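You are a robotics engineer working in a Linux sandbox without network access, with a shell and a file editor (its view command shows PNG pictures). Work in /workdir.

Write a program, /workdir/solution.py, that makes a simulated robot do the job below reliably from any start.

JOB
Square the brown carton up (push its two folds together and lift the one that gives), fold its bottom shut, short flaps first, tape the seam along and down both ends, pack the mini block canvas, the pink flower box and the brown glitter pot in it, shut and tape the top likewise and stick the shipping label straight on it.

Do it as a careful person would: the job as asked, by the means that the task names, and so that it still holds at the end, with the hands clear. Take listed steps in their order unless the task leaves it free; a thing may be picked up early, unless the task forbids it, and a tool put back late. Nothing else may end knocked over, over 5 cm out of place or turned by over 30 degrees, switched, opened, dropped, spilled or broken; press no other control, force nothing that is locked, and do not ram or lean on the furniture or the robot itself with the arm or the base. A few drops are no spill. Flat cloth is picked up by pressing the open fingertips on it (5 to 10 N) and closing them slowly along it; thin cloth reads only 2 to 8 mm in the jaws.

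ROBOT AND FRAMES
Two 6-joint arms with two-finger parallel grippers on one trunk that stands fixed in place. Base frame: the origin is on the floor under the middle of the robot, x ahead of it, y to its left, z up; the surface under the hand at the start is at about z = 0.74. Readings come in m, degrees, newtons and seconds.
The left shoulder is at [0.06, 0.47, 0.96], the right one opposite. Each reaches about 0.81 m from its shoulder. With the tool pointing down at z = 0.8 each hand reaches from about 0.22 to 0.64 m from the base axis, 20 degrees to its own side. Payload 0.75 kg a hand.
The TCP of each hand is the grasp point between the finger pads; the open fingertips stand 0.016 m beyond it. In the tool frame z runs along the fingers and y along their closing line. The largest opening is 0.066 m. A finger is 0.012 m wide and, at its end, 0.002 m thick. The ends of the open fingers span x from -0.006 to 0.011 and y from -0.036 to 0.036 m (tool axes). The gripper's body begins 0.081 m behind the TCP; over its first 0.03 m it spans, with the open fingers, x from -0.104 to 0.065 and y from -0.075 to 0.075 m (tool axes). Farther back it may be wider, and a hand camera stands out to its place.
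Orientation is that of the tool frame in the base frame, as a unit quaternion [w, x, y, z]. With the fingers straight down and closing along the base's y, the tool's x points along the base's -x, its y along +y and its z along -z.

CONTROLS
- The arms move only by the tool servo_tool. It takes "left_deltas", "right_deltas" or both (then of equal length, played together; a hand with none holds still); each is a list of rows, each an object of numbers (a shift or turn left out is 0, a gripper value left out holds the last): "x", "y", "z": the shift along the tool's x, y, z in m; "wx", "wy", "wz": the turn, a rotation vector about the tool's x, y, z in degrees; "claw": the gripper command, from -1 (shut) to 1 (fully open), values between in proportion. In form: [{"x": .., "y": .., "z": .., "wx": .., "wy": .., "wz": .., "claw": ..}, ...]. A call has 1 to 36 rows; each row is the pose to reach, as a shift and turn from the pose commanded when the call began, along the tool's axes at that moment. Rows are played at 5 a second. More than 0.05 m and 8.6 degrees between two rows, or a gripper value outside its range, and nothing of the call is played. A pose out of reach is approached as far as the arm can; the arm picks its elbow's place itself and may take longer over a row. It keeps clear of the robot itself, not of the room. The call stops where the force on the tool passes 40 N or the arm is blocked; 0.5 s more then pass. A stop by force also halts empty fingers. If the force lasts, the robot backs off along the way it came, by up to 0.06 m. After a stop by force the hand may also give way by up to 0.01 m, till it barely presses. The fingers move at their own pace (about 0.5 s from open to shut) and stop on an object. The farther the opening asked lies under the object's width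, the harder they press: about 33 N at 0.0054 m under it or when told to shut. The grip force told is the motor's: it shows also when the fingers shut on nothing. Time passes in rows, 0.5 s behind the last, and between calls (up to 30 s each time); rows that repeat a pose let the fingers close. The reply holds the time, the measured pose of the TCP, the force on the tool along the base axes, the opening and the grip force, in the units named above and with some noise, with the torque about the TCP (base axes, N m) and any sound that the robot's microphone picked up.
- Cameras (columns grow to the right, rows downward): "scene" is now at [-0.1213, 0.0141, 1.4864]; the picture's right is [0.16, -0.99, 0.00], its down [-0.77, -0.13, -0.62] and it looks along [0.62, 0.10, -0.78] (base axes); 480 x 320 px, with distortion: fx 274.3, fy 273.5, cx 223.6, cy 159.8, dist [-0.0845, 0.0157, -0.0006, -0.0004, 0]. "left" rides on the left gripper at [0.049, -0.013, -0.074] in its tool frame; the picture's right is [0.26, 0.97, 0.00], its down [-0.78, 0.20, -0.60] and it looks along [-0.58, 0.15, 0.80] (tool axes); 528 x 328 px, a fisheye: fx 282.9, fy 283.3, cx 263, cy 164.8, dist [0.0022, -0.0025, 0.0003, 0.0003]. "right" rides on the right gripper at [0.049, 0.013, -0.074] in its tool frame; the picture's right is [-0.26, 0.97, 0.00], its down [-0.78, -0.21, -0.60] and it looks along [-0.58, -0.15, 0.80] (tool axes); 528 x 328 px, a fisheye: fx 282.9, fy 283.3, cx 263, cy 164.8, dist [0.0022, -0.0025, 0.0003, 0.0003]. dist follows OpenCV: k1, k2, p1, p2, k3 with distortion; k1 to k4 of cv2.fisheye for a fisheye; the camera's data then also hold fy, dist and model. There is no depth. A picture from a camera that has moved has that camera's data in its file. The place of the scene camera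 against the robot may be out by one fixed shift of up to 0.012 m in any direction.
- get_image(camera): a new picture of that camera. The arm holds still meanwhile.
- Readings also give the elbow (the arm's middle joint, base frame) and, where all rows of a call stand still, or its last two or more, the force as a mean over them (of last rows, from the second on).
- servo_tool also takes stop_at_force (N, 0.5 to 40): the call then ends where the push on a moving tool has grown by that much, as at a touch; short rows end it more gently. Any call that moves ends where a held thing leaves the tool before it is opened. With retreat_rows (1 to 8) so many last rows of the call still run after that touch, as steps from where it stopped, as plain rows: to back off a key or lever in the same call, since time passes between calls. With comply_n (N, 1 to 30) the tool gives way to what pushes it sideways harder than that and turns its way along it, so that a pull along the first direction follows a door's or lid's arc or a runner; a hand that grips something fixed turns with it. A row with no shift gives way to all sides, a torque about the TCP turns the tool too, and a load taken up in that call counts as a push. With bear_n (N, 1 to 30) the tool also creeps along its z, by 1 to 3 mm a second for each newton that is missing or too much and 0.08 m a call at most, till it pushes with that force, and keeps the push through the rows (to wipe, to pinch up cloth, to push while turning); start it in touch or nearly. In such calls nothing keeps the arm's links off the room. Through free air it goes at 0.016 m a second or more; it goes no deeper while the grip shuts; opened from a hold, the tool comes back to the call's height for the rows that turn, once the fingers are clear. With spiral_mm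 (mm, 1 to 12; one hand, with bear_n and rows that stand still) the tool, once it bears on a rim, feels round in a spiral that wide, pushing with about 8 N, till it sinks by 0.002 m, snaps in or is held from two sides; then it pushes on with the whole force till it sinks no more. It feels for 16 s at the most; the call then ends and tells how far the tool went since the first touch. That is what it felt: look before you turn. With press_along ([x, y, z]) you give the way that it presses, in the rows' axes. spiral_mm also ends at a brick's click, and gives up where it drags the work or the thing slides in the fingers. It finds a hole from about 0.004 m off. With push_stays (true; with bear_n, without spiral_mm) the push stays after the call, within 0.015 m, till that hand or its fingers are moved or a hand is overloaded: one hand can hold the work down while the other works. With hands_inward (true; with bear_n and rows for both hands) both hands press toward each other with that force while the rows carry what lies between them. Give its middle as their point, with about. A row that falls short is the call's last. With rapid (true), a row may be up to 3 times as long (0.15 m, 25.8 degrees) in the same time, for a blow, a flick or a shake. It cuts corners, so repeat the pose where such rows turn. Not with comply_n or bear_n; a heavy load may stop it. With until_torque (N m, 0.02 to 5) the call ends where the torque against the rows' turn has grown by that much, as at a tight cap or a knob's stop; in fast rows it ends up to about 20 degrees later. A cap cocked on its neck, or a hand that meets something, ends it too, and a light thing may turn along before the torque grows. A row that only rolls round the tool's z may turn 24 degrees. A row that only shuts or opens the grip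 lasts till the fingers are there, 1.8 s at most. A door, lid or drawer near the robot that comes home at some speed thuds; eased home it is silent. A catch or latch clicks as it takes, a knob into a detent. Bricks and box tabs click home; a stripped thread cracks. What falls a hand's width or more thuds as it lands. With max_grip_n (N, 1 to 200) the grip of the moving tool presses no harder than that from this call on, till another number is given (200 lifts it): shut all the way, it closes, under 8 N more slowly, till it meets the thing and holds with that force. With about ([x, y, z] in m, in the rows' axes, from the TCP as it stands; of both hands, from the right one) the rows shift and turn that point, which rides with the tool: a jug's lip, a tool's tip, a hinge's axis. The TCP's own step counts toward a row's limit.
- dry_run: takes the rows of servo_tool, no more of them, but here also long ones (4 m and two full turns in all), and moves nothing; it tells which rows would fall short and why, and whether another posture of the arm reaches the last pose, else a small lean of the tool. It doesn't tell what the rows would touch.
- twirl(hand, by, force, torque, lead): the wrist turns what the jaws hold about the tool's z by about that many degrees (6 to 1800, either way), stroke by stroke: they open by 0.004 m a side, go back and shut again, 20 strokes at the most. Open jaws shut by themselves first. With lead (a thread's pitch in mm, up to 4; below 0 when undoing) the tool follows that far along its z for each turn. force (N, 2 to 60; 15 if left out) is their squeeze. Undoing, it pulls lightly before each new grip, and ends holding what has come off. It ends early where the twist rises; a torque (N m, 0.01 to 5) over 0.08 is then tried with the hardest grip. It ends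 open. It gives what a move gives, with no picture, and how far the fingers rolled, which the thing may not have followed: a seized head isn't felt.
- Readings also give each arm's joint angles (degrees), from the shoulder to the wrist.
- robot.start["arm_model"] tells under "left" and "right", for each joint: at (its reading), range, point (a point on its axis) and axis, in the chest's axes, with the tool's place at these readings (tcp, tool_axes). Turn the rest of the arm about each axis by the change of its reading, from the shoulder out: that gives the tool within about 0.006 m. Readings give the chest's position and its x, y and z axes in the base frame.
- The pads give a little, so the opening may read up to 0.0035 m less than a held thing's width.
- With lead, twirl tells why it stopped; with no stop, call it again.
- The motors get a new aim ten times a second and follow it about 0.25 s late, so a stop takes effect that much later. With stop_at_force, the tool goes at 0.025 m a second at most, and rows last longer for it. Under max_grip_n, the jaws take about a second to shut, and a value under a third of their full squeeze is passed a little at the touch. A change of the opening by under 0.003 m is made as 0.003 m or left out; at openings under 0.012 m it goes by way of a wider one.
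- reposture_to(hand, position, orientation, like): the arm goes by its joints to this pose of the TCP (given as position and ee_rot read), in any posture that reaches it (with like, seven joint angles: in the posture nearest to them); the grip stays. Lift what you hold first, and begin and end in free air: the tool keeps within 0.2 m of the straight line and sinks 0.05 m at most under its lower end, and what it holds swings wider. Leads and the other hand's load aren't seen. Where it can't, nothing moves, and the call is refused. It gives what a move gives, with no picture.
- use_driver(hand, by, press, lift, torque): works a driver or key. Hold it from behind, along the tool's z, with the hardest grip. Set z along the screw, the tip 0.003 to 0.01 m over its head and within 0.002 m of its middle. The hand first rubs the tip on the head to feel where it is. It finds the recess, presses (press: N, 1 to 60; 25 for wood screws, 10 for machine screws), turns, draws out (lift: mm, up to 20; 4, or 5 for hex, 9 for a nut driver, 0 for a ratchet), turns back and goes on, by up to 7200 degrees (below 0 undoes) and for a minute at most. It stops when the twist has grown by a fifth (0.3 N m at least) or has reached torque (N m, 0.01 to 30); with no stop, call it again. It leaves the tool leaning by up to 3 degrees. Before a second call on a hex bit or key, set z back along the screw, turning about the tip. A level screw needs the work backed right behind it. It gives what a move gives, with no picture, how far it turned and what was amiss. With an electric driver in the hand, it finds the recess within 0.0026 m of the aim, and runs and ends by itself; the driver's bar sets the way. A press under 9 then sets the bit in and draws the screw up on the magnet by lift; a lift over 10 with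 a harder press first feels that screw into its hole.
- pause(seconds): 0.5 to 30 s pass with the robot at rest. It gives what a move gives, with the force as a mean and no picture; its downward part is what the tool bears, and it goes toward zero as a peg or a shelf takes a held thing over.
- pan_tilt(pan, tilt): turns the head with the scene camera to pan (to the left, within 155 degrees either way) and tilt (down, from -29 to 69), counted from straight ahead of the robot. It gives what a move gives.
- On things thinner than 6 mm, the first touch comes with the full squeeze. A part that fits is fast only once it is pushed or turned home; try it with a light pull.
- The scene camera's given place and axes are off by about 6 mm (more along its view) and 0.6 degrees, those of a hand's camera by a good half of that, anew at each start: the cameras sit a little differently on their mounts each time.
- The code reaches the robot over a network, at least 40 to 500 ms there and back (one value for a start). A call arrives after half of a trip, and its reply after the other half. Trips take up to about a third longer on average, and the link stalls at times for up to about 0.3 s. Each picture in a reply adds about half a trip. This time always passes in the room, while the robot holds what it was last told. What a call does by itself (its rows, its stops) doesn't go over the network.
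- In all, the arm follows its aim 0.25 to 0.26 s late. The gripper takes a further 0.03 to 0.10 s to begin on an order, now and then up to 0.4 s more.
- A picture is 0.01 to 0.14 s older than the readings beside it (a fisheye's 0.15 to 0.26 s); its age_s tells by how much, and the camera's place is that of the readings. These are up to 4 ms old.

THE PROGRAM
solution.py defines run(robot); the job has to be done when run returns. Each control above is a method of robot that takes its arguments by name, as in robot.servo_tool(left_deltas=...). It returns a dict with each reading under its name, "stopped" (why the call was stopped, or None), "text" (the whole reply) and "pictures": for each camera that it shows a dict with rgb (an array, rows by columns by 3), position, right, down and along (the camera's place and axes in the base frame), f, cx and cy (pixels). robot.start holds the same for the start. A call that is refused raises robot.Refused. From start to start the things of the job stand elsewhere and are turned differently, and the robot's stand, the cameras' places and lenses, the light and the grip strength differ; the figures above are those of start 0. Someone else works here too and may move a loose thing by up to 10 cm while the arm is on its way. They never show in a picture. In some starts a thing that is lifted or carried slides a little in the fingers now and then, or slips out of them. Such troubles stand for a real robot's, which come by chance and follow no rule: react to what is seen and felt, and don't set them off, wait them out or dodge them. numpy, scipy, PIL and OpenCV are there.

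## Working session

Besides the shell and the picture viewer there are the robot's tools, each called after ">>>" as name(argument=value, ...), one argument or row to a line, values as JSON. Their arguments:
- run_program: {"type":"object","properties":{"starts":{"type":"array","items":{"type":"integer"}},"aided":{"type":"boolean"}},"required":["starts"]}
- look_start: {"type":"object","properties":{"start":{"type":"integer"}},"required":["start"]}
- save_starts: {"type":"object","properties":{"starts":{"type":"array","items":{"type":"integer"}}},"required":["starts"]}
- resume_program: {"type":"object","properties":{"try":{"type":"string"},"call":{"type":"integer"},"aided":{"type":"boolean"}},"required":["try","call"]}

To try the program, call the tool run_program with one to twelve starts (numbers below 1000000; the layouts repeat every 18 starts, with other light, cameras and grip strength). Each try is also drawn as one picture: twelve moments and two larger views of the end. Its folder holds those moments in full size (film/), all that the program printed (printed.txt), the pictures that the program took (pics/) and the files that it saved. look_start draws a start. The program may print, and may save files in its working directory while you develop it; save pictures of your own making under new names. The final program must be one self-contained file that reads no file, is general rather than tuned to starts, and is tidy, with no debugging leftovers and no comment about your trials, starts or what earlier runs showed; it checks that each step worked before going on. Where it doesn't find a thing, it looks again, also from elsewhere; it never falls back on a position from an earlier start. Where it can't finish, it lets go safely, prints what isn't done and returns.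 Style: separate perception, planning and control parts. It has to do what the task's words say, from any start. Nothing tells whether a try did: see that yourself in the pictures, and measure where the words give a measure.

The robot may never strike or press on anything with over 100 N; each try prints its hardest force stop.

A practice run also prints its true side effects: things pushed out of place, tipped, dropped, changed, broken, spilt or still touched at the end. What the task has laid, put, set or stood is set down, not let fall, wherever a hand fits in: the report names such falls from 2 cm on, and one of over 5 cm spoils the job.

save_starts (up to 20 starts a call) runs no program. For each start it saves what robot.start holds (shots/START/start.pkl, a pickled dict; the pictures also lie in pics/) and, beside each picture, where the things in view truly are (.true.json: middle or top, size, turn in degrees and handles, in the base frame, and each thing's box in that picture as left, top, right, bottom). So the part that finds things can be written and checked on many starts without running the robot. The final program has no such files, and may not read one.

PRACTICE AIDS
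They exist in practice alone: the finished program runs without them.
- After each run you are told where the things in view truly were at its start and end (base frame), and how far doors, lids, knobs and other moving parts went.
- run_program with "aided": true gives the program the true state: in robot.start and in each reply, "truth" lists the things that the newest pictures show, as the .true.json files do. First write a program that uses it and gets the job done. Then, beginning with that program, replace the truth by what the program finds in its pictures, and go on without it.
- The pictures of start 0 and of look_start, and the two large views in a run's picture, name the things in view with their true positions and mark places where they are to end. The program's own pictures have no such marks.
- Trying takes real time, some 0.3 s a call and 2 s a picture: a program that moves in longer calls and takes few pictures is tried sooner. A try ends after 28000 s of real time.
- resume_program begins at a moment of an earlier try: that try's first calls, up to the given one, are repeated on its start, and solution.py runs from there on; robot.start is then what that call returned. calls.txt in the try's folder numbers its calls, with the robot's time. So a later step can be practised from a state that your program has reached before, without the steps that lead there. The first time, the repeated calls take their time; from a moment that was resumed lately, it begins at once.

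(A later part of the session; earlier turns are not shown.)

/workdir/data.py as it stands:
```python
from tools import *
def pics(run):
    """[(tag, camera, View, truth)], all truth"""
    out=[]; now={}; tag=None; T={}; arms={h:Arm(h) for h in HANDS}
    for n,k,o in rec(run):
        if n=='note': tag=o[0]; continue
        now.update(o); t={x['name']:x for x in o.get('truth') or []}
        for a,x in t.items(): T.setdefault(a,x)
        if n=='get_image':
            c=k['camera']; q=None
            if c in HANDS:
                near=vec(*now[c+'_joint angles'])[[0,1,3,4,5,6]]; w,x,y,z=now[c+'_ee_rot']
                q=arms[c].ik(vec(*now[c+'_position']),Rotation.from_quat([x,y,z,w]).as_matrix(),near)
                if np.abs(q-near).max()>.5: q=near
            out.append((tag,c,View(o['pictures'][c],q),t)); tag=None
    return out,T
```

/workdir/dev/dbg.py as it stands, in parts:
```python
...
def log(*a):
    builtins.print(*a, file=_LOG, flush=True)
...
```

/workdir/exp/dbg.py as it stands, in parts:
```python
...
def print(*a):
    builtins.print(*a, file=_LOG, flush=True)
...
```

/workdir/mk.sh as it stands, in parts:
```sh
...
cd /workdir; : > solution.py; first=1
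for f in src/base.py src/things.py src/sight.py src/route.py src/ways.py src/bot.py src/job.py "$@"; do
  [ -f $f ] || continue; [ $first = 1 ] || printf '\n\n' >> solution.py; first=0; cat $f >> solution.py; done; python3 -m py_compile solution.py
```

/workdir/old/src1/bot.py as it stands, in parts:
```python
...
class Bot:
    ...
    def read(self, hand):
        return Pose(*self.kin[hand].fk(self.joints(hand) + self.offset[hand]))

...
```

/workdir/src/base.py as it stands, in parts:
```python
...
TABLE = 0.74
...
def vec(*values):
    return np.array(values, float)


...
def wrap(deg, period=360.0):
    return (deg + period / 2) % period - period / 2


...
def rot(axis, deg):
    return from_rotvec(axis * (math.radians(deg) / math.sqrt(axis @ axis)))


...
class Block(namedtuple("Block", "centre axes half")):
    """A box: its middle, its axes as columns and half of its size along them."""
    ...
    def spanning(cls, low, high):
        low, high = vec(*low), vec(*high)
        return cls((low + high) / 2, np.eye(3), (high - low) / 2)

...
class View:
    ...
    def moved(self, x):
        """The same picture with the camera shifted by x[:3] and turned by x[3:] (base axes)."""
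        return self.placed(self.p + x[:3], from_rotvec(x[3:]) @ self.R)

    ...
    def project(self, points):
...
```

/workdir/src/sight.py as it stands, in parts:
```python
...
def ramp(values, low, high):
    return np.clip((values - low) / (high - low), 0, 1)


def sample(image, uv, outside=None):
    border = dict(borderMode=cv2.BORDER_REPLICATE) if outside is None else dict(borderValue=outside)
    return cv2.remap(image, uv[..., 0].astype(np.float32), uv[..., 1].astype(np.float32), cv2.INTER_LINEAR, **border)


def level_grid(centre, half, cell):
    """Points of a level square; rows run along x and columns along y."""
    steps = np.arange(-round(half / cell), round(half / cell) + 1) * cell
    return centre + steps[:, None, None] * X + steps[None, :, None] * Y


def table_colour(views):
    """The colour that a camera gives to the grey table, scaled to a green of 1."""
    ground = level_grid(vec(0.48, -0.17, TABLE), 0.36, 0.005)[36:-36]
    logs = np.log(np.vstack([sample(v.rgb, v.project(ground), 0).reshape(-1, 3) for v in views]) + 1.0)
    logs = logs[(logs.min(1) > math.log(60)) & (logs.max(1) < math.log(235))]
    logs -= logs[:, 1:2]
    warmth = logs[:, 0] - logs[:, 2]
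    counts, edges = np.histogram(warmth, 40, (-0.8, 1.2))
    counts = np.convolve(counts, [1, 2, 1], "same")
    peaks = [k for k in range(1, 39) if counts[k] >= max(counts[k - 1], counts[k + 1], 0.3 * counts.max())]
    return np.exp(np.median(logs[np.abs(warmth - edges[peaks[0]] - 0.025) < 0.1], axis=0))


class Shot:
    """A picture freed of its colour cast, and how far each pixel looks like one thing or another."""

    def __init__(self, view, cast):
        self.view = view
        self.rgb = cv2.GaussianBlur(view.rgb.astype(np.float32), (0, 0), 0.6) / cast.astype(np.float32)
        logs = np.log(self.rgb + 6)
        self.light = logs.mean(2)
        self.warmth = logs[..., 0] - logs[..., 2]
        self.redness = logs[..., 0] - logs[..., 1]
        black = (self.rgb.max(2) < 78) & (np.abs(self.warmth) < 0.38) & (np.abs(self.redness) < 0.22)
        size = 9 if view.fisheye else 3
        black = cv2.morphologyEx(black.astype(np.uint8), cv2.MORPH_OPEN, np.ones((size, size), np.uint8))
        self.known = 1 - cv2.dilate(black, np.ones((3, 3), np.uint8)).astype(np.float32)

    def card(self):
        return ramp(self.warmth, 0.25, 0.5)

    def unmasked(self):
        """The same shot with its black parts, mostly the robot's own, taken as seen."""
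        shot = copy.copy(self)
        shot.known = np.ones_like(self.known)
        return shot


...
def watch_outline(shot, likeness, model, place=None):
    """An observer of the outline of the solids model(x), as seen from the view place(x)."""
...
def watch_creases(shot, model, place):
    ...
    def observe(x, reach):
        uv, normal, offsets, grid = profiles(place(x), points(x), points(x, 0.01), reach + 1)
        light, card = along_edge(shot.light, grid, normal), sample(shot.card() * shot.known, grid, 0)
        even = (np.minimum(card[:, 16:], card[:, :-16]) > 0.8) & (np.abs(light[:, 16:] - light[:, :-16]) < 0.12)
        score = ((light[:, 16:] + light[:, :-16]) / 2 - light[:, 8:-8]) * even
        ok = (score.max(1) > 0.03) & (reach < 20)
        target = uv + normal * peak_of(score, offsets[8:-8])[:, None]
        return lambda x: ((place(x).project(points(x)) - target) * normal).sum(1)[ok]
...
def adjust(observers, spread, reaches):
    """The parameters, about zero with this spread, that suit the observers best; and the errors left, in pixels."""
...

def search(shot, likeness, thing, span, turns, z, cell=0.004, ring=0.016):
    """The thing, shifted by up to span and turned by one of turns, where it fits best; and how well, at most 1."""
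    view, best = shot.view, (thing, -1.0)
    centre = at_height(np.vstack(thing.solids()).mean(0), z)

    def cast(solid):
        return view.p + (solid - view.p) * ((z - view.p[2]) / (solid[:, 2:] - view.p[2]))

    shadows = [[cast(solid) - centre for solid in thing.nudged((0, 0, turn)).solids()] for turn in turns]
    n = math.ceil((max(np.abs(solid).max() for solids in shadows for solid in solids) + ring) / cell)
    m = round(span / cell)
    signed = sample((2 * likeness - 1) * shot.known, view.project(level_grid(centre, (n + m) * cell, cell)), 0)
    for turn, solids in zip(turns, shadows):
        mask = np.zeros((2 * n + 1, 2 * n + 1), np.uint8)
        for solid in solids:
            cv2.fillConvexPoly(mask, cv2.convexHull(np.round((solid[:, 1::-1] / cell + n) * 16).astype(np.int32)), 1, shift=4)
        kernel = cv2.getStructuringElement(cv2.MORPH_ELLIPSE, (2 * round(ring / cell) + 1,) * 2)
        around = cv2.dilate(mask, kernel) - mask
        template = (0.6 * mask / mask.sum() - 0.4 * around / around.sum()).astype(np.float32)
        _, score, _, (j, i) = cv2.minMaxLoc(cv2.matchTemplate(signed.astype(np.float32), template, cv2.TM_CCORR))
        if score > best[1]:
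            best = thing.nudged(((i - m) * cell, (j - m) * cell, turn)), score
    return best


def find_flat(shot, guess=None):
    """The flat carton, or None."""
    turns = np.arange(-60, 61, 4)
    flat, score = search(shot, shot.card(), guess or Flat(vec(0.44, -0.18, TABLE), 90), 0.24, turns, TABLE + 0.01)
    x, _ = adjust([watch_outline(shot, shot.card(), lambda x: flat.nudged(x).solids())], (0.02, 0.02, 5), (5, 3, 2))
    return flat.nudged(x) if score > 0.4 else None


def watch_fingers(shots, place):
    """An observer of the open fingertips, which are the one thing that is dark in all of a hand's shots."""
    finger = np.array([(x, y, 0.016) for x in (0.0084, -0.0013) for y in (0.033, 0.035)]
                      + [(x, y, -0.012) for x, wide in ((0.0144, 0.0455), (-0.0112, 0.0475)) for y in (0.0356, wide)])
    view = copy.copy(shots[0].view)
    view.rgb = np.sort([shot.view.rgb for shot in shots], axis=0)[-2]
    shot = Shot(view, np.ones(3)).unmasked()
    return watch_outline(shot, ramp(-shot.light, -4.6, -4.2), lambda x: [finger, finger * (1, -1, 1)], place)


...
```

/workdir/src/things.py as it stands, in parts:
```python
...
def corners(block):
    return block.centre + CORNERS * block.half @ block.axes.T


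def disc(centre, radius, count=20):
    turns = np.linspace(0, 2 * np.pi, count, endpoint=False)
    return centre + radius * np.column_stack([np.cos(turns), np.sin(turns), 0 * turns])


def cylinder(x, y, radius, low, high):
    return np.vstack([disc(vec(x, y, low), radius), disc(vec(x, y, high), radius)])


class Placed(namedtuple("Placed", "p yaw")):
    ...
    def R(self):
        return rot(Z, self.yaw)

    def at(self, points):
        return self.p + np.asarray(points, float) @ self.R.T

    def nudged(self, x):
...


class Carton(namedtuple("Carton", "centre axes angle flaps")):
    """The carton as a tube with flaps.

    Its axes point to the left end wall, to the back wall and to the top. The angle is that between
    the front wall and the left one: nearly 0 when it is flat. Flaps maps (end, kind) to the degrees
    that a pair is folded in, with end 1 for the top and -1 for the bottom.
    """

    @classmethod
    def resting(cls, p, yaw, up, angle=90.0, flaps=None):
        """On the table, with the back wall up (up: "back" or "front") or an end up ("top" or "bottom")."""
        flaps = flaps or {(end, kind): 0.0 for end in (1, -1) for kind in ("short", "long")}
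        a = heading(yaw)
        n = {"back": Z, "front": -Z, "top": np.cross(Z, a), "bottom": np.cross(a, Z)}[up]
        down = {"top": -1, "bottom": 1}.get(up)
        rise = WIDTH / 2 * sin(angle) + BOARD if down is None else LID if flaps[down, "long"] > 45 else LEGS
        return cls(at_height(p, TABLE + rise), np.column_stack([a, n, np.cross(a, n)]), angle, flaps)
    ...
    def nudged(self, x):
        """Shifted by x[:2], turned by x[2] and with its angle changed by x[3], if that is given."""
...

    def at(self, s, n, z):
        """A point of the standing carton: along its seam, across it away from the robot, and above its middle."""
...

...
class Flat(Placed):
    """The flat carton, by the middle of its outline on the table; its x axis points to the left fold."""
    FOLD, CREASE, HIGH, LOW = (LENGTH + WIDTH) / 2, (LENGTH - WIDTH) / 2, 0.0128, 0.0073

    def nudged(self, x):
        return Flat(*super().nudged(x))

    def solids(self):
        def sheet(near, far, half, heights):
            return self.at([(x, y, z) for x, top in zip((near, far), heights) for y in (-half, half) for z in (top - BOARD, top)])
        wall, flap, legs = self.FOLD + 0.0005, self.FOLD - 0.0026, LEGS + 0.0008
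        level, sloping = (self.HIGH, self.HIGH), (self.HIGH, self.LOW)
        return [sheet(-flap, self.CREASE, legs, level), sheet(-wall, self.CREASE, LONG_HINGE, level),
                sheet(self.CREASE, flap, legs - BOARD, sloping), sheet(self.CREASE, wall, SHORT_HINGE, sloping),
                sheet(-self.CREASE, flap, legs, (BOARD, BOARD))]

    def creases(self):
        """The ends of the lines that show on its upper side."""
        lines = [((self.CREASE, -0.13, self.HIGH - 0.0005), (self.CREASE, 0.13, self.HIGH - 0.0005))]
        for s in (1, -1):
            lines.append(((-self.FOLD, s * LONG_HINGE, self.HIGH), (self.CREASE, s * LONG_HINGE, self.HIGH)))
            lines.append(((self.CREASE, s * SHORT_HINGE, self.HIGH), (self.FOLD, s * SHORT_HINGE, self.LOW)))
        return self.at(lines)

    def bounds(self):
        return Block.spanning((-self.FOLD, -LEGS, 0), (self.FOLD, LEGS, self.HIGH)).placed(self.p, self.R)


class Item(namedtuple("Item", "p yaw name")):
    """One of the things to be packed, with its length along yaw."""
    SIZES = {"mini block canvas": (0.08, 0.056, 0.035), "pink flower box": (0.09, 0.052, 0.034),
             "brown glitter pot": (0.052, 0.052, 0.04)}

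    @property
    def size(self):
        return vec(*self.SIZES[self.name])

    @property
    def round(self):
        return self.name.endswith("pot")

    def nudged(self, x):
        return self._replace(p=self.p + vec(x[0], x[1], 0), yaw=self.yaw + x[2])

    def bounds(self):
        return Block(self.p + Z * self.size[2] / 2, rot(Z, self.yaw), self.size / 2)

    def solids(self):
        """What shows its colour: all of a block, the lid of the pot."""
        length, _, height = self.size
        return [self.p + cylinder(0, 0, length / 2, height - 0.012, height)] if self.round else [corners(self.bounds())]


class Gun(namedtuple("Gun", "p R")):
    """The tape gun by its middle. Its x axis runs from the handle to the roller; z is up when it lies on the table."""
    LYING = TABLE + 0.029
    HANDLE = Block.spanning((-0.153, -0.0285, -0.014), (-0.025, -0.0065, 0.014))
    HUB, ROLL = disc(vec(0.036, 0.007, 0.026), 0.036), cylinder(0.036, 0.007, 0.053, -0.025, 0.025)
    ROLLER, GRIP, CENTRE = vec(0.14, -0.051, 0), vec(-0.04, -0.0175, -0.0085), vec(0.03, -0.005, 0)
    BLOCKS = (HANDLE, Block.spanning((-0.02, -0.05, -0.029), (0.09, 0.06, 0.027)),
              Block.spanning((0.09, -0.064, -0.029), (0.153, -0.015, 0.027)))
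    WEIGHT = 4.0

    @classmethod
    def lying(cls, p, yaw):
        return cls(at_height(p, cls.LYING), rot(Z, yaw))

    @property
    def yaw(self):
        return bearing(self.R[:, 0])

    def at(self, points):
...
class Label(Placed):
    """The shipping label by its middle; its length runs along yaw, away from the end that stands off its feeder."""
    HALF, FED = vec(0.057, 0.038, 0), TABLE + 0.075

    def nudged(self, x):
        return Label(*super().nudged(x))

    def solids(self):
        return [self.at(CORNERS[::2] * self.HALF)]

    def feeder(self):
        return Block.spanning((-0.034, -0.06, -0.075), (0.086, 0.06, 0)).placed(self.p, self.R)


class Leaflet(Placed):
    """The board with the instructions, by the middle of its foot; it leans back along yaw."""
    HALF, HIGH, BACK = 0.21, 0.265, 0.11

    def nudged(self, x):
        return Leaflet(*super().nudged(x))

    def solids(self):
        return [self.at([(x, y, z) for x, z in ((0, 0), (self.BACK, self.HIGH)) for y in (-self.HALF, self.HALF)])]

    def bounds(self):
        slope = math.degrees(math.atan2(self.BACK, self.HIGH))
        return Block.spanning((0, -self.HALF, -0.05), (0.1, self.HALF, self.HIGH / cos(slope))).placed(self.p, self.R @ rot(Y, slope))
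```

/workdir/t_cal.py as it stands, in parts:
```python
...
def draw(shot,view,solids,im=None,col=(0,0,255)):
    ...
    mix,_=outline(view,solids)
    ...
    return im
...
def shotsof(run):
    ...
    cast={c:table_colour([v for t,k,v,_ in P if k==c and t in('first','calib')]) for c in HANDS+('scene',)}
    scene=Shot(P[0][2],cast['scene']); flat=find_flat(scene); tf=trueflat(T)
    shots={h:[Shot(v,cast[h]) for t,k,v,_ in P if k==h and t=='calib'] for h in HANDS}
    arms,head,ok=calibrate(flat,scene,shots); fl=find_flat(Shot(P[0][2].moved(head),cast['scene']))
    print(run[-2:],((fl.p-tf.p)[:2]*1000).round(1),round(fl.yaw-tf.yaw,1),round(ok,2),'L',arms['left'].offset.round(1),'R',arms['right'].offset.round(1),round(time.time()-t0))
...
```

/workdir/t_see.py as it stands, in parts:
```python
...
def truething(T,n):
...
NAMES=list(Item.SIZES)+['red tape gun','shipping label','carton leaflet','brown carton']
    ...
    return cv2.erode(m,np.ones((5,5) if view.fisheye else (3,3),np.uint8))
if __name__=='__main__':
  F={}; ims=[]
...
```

View /workdir/v/a.png

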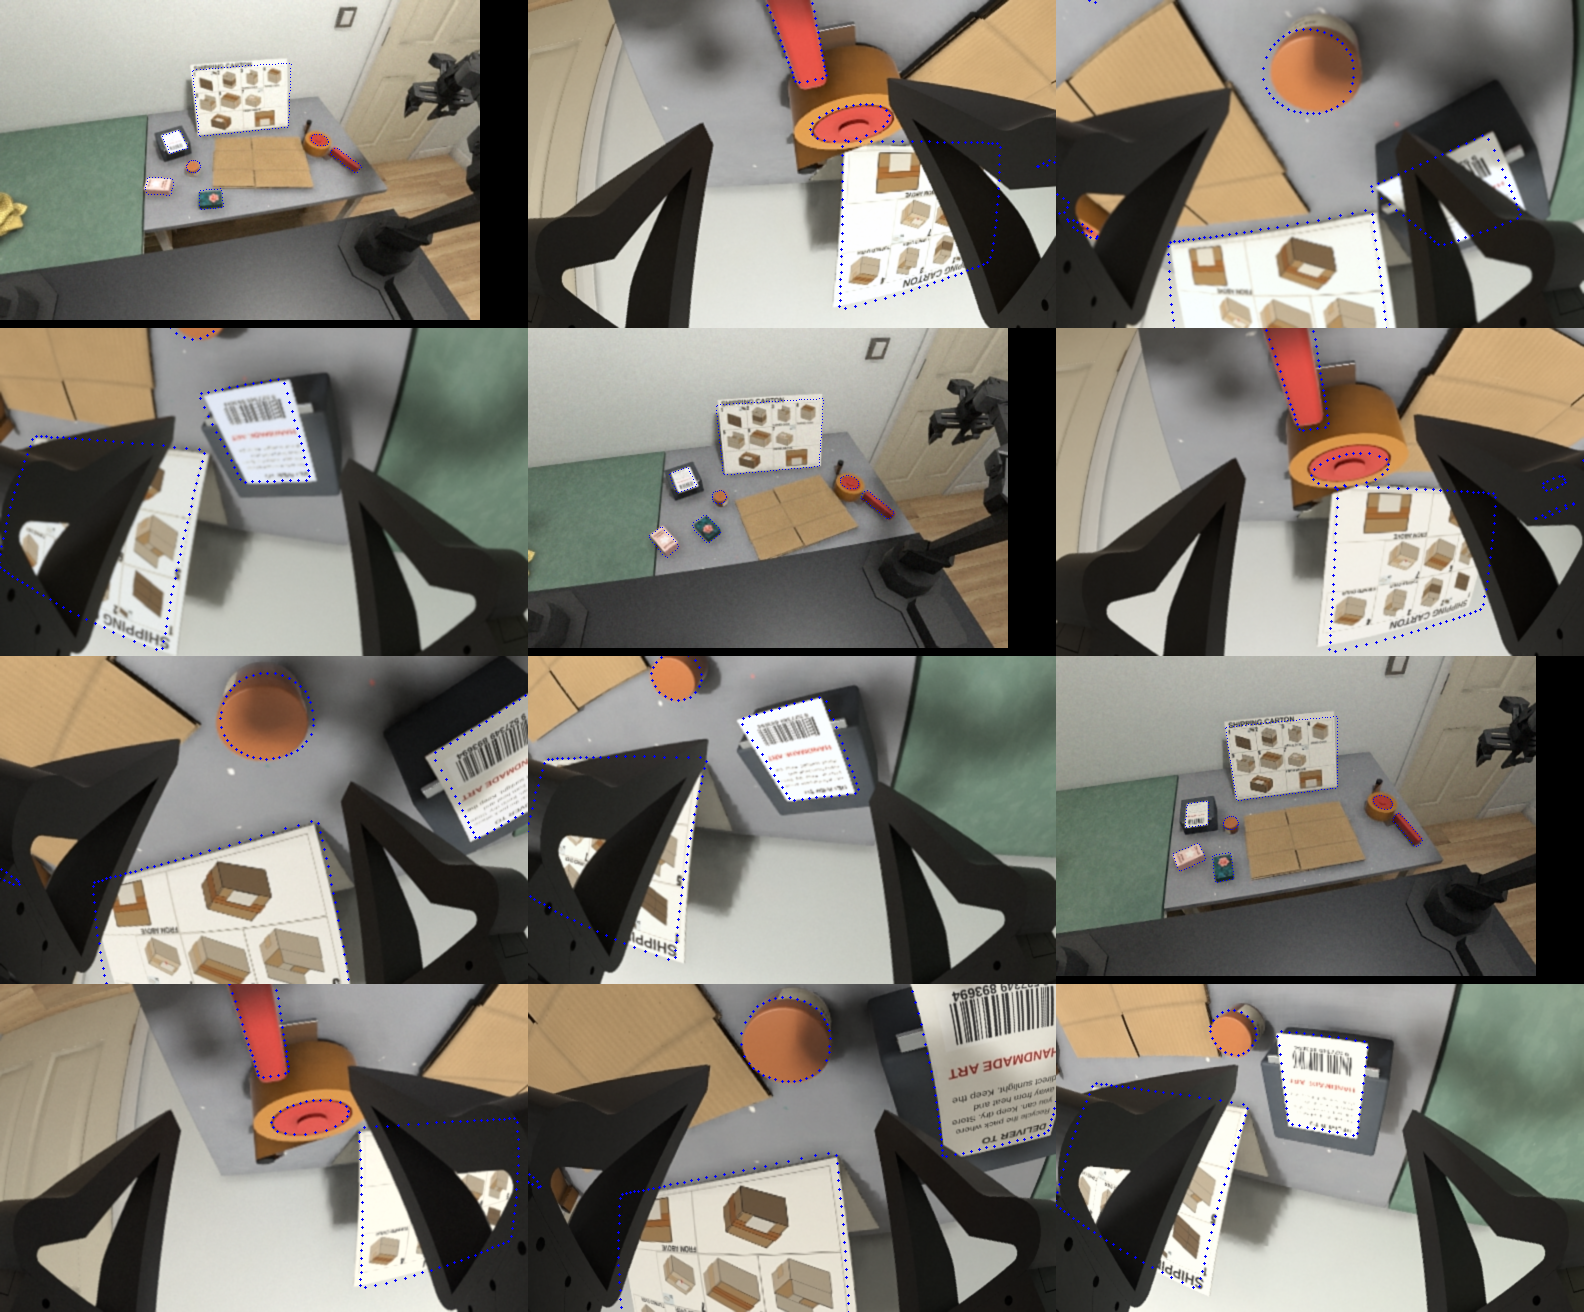

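```bash
cd /workdir; python3 - <<'E'
s=open('src/things.py').read()
s=s.replace('''    top and -1 for the bottom.\n    """\n''','''XX''')
s=s.replace('''with end 1 for the top and -1 for the bottom.
    """
''','''with end 1 for the top and -1 for the bottom.
    """
    colour = "card"
''')
s=s.replace('''0.0128, 0.0073
''','''0.0128, 0.0073
    colour = "card"
''')
s=s.replace('''    SIZES = {"mini block canvas": (0.08, 0.056, 0.035), "pink flower box": (0.09, 0.052, 0.034),
             "brown glitter pot": (0.052, 0.052, 0.04)}
''','''    SIZES = {"mini block canvas": (0.08, 0.056, 0.035), "pink flower box": (0.09, 0.052, 0.034),
             "brown glitter pot": (0.052, 0.052, 0.04)}

    @property
    def colour(self):
        return dict(zip(self.SIZES, ("teal", "pink", "orange")))[self.name]
''')
s=s.replace('''    WEIGHT = 4.0
''','''    WEIGHT = 4.0
    colour = "red"
''')
s=s.replace('''TABLE + 0.075
''','''TABLE + 0.075
    colour = "white"
''')
s=s.replace('''0.21, 0.265, 0.11
''','''0.21, 0.265, 0.095
    colour = "white"
''')
open('src/things.py','w').write(s)
s=open('src/sight.py').read()
s=s.replace('''"""The colour that a camera gives to the grey table, scaled to a green of 1."""''','''"""The colour that a camera gives to the grey table."""''')
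s=s.replace('''    logs -= logs[:, 1:2]
''','')
s=s.replace('''    def __init__(self, view, cast):
        self.view = view
        self.rgb = cv2.GaussianBlur(view.rgb.astype(np.float32), (0, 0), 0.6) / cast.astype(np.float32)
        logs = np.log(self.rgb + 6)
        self.light = logs.mean(2)
''','''    GREY = 140.0

    def __init__(self, view, table):
        self.view = view
        self.rgb = cv2.GaussianBlur(view.rgb.astype(np.float32), (0, 0), 0.6) * (self.GREY / table).astype(np.float32)
        logs = np.log(self.rgb + 6)
        self.light = logs.mean(2) - math.log(self.GREY + 6)
''')
s=s.replace('''    def card(self):
        return ramp(self.warmth, 0.25, 0.5)
''','''    def like(self, colour):
        """How far each pixel has a colour, from 0 to 1."""
        light, warmth, redness = self.light, self.warmth, self.redness
        if colour == "card":
            return ramp(warmth, 0.25, 0.45) * ramp(redness, 0.6, 0.45)
        if colour == "teal":
            return np.maximum(ramp(warmth, -0.08, -0.22) * ramp(redness, -0.05, -0.2), 0.5 * ramp(redness - 0.6 * warmth, 0.02, 0.08))
        if colour == "pink":
            pink = ramp(redness - 0.4 * warmth, 0.01, 0.05) * ramp(warmth, 0.55, 0.4) * ramp(warmth, -0.05, 0.03)
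            return np.maximum(pink, ramp(light, 0.2, 0.35) * (1.0 if self.view.fisheye else 0.5))
        if colour == "orange":
            return ramp(redness - 0.35 * warmth, 0.04, 0.1) * ramp(warmth, 0.45, 0.65) * ramp(redness, 0.7, 0.55)
        if colour == "red":
            return ramp(redness - 0.5 * warmth, 0.1, 0.3) * ramp(redness, 0.3, 0.5)
        return ramp(light, -0.5, 0.3) if self.view.fisheye else ramp(light, 0.1, 0.35)
''')
s=s.replace("shot.card()",'shot.like("card")')
s=s.replace("Shot(view, np.ones(3)).unmasked()","Shot(view, np.full(3, Shot.GREY)).unmasked()").replace("ramp(-shot.light, -4.6, -4.2)","ramp(shot.light, -0.4, -0.8)")
a=s.index('def search('); b=s.index('def watch_fingers')
s=s[:a]+'''def search(shot, thing, span, turns, ring=0.016):
    """The thing, shifted by up to span and turned by one of turns, where it fits best; and how well, at most 1."""
    view, best = shot.view, (thing, -1.0)
    centre = np.vstack(thing.solids()).mean(0)
    cell = 0.004 if span > 0.05 or thing.colour == "card" else 0.002

    def cast(solid):
        return view.p + (solid - view.p) * ((centre[2] - view.p[2]) / np.minimum(solid[:, 2:] - view.p[2], -0.02))

    shadows = [[cast(solid) - centre for solid in thing.nudged((0, 0, turn)).solids()] for turn in turns]
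    n = math.ceil((min(0.6, max(np.abs(solid).max() for solids in shadows for solid in solids)) + ring) / cell)
    m = round(span / cell)
    signed = sample((2 * shot.like(thing.colour) - 1) * shot.known, view.project(level_grid(centre, (n + m) * cell, cell)), 0)
    kernel = cv2.getStructuringElement(cv2.MORPH_ELLIPSE, (2 * round(ring / cell) + 1,) * 2)
    for turn, solids in zip(turns, shadows):
        mask = np.zeros((2 * n + 1, 2 * n + 1), np.uint8)
        for solid in solids:
            cv2.fillConvexPoly(mask, cv2.convexHull(np.round((solid[:, 1::-1] / cell + n) * 16).astype(np.int32)), 1, shift=4)
        around = cv2.dilate(mask, kernel) - mask
        template = (0.6 * mask / mask.sum() - 0.4 * around / max(1, around.sum())).astype(np.float32)
        _, score, _, (j, i) = cv2.minMaxLoc(cv2.matchTemplate(signed.astype(np.float32), template, cv2.TM_CCORR))
        if score > best[1]:
            best = thing.nudged(((i - m) * cell, (j - m) * cell, turn)), score
    return best


def locate(shot, thing, span, turn):
    """The thing as a shot shows it, within span and turn of where it was thought to be; and how well it fits."""
    if isinstance(thing, Label):
        shot = shot.unmasked()
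    if isinstance(thing, Item) and thing.round:
        turn = 0
    if span > 0.04:
        thing, _ = search(shot, thing, span, np.linspace(-turn, turn, 2 * math.ceil(turn / 8) + 1))
        span, turn = 0.02, min(turn, 8)
    thing, score = search(shot, thing, span, np.linspace(-turn, turn, 2 * math.ceil(turn / 3) + 1))
    observer = watch_outline(shot, shot.like(thing.colour), lambda x: thing.nudged(x).solids())
    x, _ = adjust([observer], (0.01, 0.01, 4), (8, 5, 3) if shot.view.fisheye else (3, 2))
    return thing.nudged(x), score


'''+s[b:]
open('src/sight.py','w').write(s)
s=open('t_cal.py').read()
s=s.replace("flat=find_flat(scene)","flat=locate(scene,F0,.24,60)[0]").replace("fl=find_flat(Shot(P[0][2].moved(head),cast['scene']))","fl=locate(Shot(P[0][2].moved(head),cast['scene']),flat,.04,6)[0]").replace("if __name__","F0=Flat(vec(.44,-.18,TABLE),90)\nif __name__")
open('t_cal.py','w').write(s)
E
python3 t_cal.py runs/072_start* runs/071_start* | cut -c1-32 | paste - - - 
cat > t_see2.py <<'E'
from t_see import *
G={n:(Item(vec(.42,.1,TABLE),0,n),.3,90) for n in Item.SIZES}
G.update({'red tape gun':(Gun.lying(vec(.46,-.5,0),0),.25,60),'shipping label':(Label(vec(.55,.15,Label.FED),0),.25,60),'carton leaflet':(Leaflet(vec(.66,-.17,TABLE),0),.22,30)})
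def err(a,t):
    dy=0 if getattr(a,'round',0) else wrap(a.yaw-t.yaw,180); return f'{(a.p-t.p)[0]*1000:3.0f},{(a.p-t.p)[1]*1000:3.0f},{dy:2.0f}'
for run in sorted(glob.glob('runs/07[12]_start*')):
    S,T=shotsof(run); o=run[-2:]; o2='  '; t0=time.time()
    for n,(g,sp,tu) in G.items():
        a,sc=locate(S[0][2],g,sp,tu); t=truething(T,n); o+=f' |{err(a,t)} {sc:.2f}'
        for tag,k,s,_ in S:
            if '072' in run and (tag==n or (tag=='gun high' and 'gun' in n) or (tag=='label' and 'label' in n)):
                a,sc=locate(s,a,.03,9); o2+=f' |{err(a,t)} {sc:.2f}'
    print(o,round(time.time()-t0,1))
    if o2.strip(): print(o2)
E
python3 t_see2.py
```

```text
12 [4.3 3. ] 0.1 0.86 L [-1.1 -0	16 [ 0.7 -4. ] -0.7 0.84 L [ 1.7	t9 [ 2.7 -0.1] 0.1 0.86 L [-0.7 
t0 [3.8 2.2] -0.1 0.7 L [ 1.5  1	t1 [9.3 1.8] -0.2 0.69 L [-0.   	t2 [ 5.1 -6.7] -0.9 0.66 L [ 1.1
t3 [ 3.4 -3. ] -0.0 0.86 L [ 0.2	t4 [-1.   2.6] 0.5 0.81 L [ 0.7 	t5 [9.3 2.9] 0.6 0.73 L [-1.5  0
t6 [3.  4.3] 1.1 0.84 L [-0.8  0	t7 [-0.1 -3.3] -0.6 0.78 L [-0.5	t8 [-3.1 -5.2] -0.4 0.83 L [ 0.1
t0 |  2,  3,-1 0.56 |  2,  3,-1 0.61 |  0,  3, 0 0.76 | -1,  5,-0 0.75 |  2,  2,-0 0.78 |  5,  1,-0 0.36 0.2
t1 |  7, -0, 3 0.48 |  8,  0,-2 0.79 |  6,  1, 0 0.75 |  5,  5, 1 0.76 |  7, -0, 1 0.84 | 11,  2,-0 0.36 0.2
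t2 |  7, -7,-2 0.50 |  8, -7,-1 0.58 |  6, -9, 0 0.79 |  0, -5,-1 0.77 |  8, -8,-1 0.83 | 10, -8,-1 0.37 0.2
t3 |  5, -4, 0 0.56 |  5, -6,-1 0.73 |  3, -6, 0 0.75 | -1,  0, 0 0.78 |  3, -7,-1 0.81 |  6, -6,-1 0.35 0.2
t4 | -5,  3,-6 0.51 | -6,  2, 2 0.68 | -6,  3, 0 0.80 | -1,  5, 1 0.69 | -6,  3,-0 0.82 |  0,  6, 0 0.30 0.2
t5 |  6,  3, 5 0.47 |  5,  4, 2 0.50 |  3,  4, 0 0.74 |  8,  5, 1 0.77 |  5,  4, 0 0.80 | 14,  4, 0 0.34 0.2
t6 | -0,  4,-2 0.58 | -1,  3, 2 0.85 | -3,  5, 0 0.78 |  5,  9, 1 0.76 | -1,  5, 1 0.84 |  5,  6, 1 0.37 0.2
t7 |  2, -4, 3 0.56 |  2, -2, 2 0.74 | -1, -3, 0 0.78 | -3, -0, 0 0.78 |  3, -3,-0 0.82 |  6, -2,-1 0.34 0.2
t8 | -4, -2, 0 0.54 | -3, -4,-0 0.73 | -6, -3, 0 0.76 | -6, -2,-0 0.77 | -5, -5, 1 0.83 |  0, -5,-0 0.36 0.2
12 | -2,  3, 4 0.53 | -1,  5, 1 0.67 | -1,  3, 0 0.74 |  2,  5, 1 0.75 |  0,  5, 1 0.81 |-54, 64,-26 0.27 0.2
   | -0, 11, 0 0.47 | -0,  4, 0 0.65 |  1,  5, 0 0.81 |  1,  2, 1 0.69 |  1,  6, 1 0.77
16 |  2, -2,-4 0.55 |  4, -4,-3 0.78 | -1, -5, 0 0.78 | -6, -1, 1 0.80 |  2, -7,-2 0.83 |  4, -6,-0 0.35 0.2
   | -7, -7,-0 0.48 |  2, -3,-0 0.65 | -0, -3, 0 0.78 |-13, -8,-0 0.65 |  1, -4,-1 0.80
t9 | -1, -1, 3 0.61 | -1,  0,-2 0.78 | -2, -0, 0 0.80 |  3,  1, 0 0.82 | -1,  1, 0 0.82 |  6,  1, 0 0.37 0.2
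   | -6, -3, 0 0.51 |  2, -0, 0 0.76 |  1,  0, 0 0.80 | -0, -0, 1 0.71 |  2, -0, 0 0.81
```

```bash
cd /workdir; cat > t_see3.py <<'E'
from t_see import *
ims=[]
for run in sorted(glob.glob('runs/072_start*')):
    S,T=shotsof(run)
    for tag,k,s,_ in S:
        n='red tape gun' if tag=='gun high' else tag
        if n in('red tape gun','mini block canvas'):
            t=truething(T,n); a,sc=locate(s,t,.03,9); im=draw(s,s.view,a.solids())
            ims+=[im[:200,120:420],(s.like(t.colour)*255).astype(np.uint8)[:200,120:420]]
sheet(ims,4,1.3)
E
python3 t_see3.py
```

```text
(no output)
```

View /workdir/v/a.png

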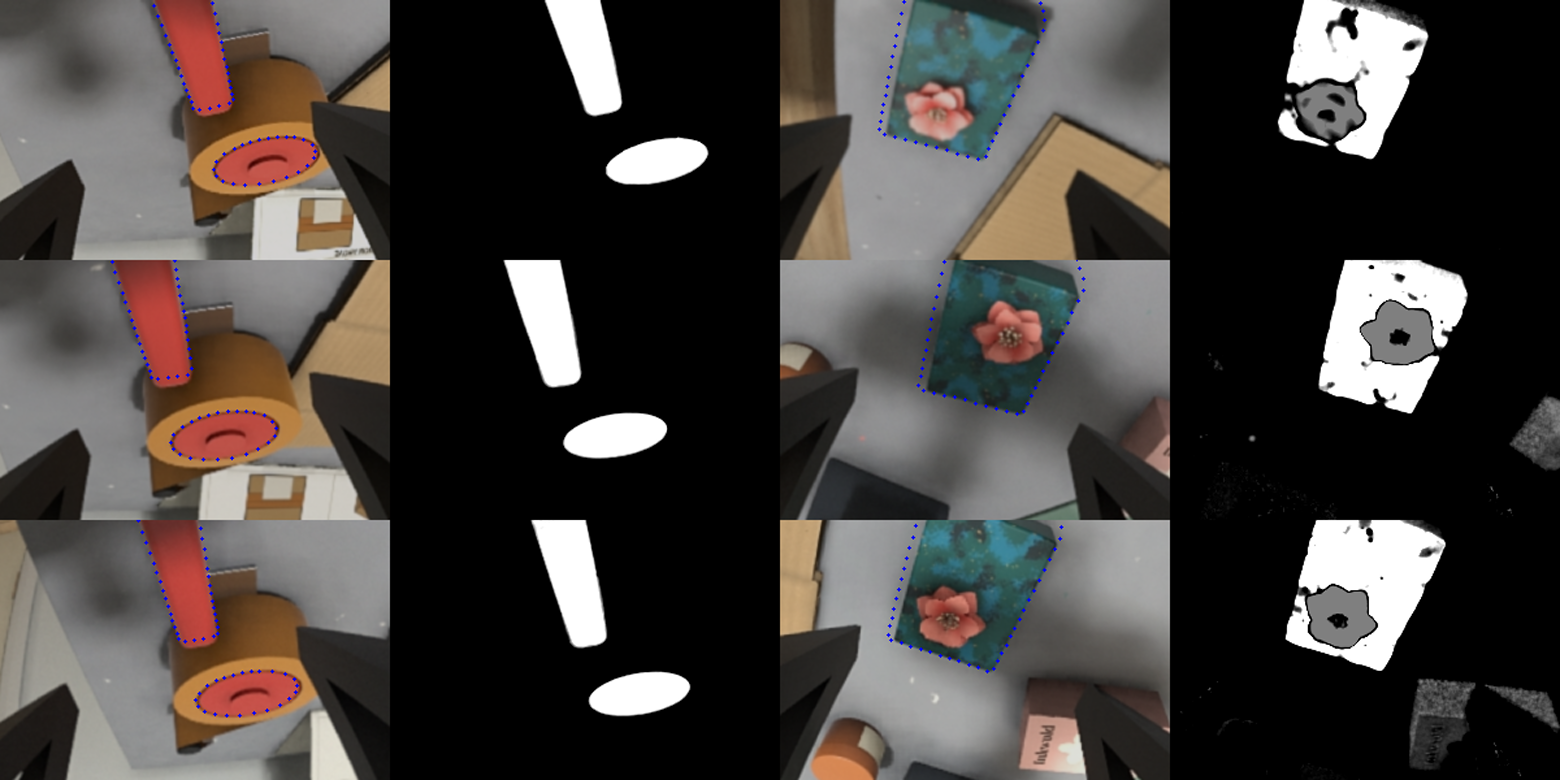

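```bash
cd /workdir; cat > t_dim.py <<'E'
from t_see import *
D={}
for run in sorted(glob.glob('runs/072_start*'))+[f'runs/071_start{i}' for i in (3,4,6,7,8)]:
    S,T=shotsof(run)
    for tag,k,s,_ in S:
        for n in NAMES[:4]:
            if k=='scene' or (('gun' in n)!=(k=='right')) : continue
            if '071' in run and tag!='calib': continue
            t=truething(T,n); uv=s.view.project(np.vstack(t.solids()).mean(0))
            if 60<uv[0]<470 and 10<uv[1]<260 and sample(s.known,uv[None,None])[0,0]>.5 and (t.p-s.view.p)@s.view.R[:,2]>.05: D.setdefault(n,{}).setdefault(run,[]).append((s,t))
for n,d in D.items():
    def model(t,g,y):
        if 'gun' in n:
            B=Block.spanning(vec(-.153,-.0285,-.014)+g[:3],vec(-.025,-.0065,.014)+g[3:6]); so=[t.at(corners(B)),t.at(disc(vec(.036,.007,.026)+g[6:9],.036+g[9]))]
        elif t.round: so=[t.p+cylinder(0,0,.026+g[0],.028+g[1],.04+g[2])]
        else: sz=t.size+g[:3]; so=[corners(Block(t.p+Z*sz[2]/2+rot(Z,t.yaw)@vec(g[3],g[4],0),rot(Z,t.yaw),sz/2))]
        return [s+y for s in so]
    obs=[]; k=10
    for run,L in d.items():
        for s,t in L: obs.append(watch_outline(s,s.like(t.colour),lambda x,t=t,k=k:model(t,x[:10],x[k:k+3])))
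        k+=3
    x,e=adjust(obs,[.006]*10+[.004,.004,.002]*len(d),(14,10,7,5,3,3,2))
    print(n,len(obs),(x[:10]*1000).round(1),np.median(e).round(2),(x[10:].reshape(-1,3).mean(0)*1000).round(1))
E
python3 t_dim.py
```

```text
red tape gun 9 [ 3.2 -0.3 -1.   3.5 -1.7 -0.5  1.   1.7 -2.2  2.6] 0.4 [ 1.1  0.2 -0.1]
mini block canvas 25 [-0.8 -0.5 -9.5  0.2 -0.2  0.   0.   0.   0.   0. ] 0.33 [-0.3 -0.3  0.3]
brown glitter pot 23 [-0.3 -1.7 -0.1  0.   0.   0.   0.   0.   0.   0. ] 0.31 [-0.2  1.4 -0. ]
pink flower box 4 [-0.8 -0.1 -0.8  0.7  1.7  0.   0.   0.   0.   0. ] 0.1 [0.9 0.2 0.2]
```

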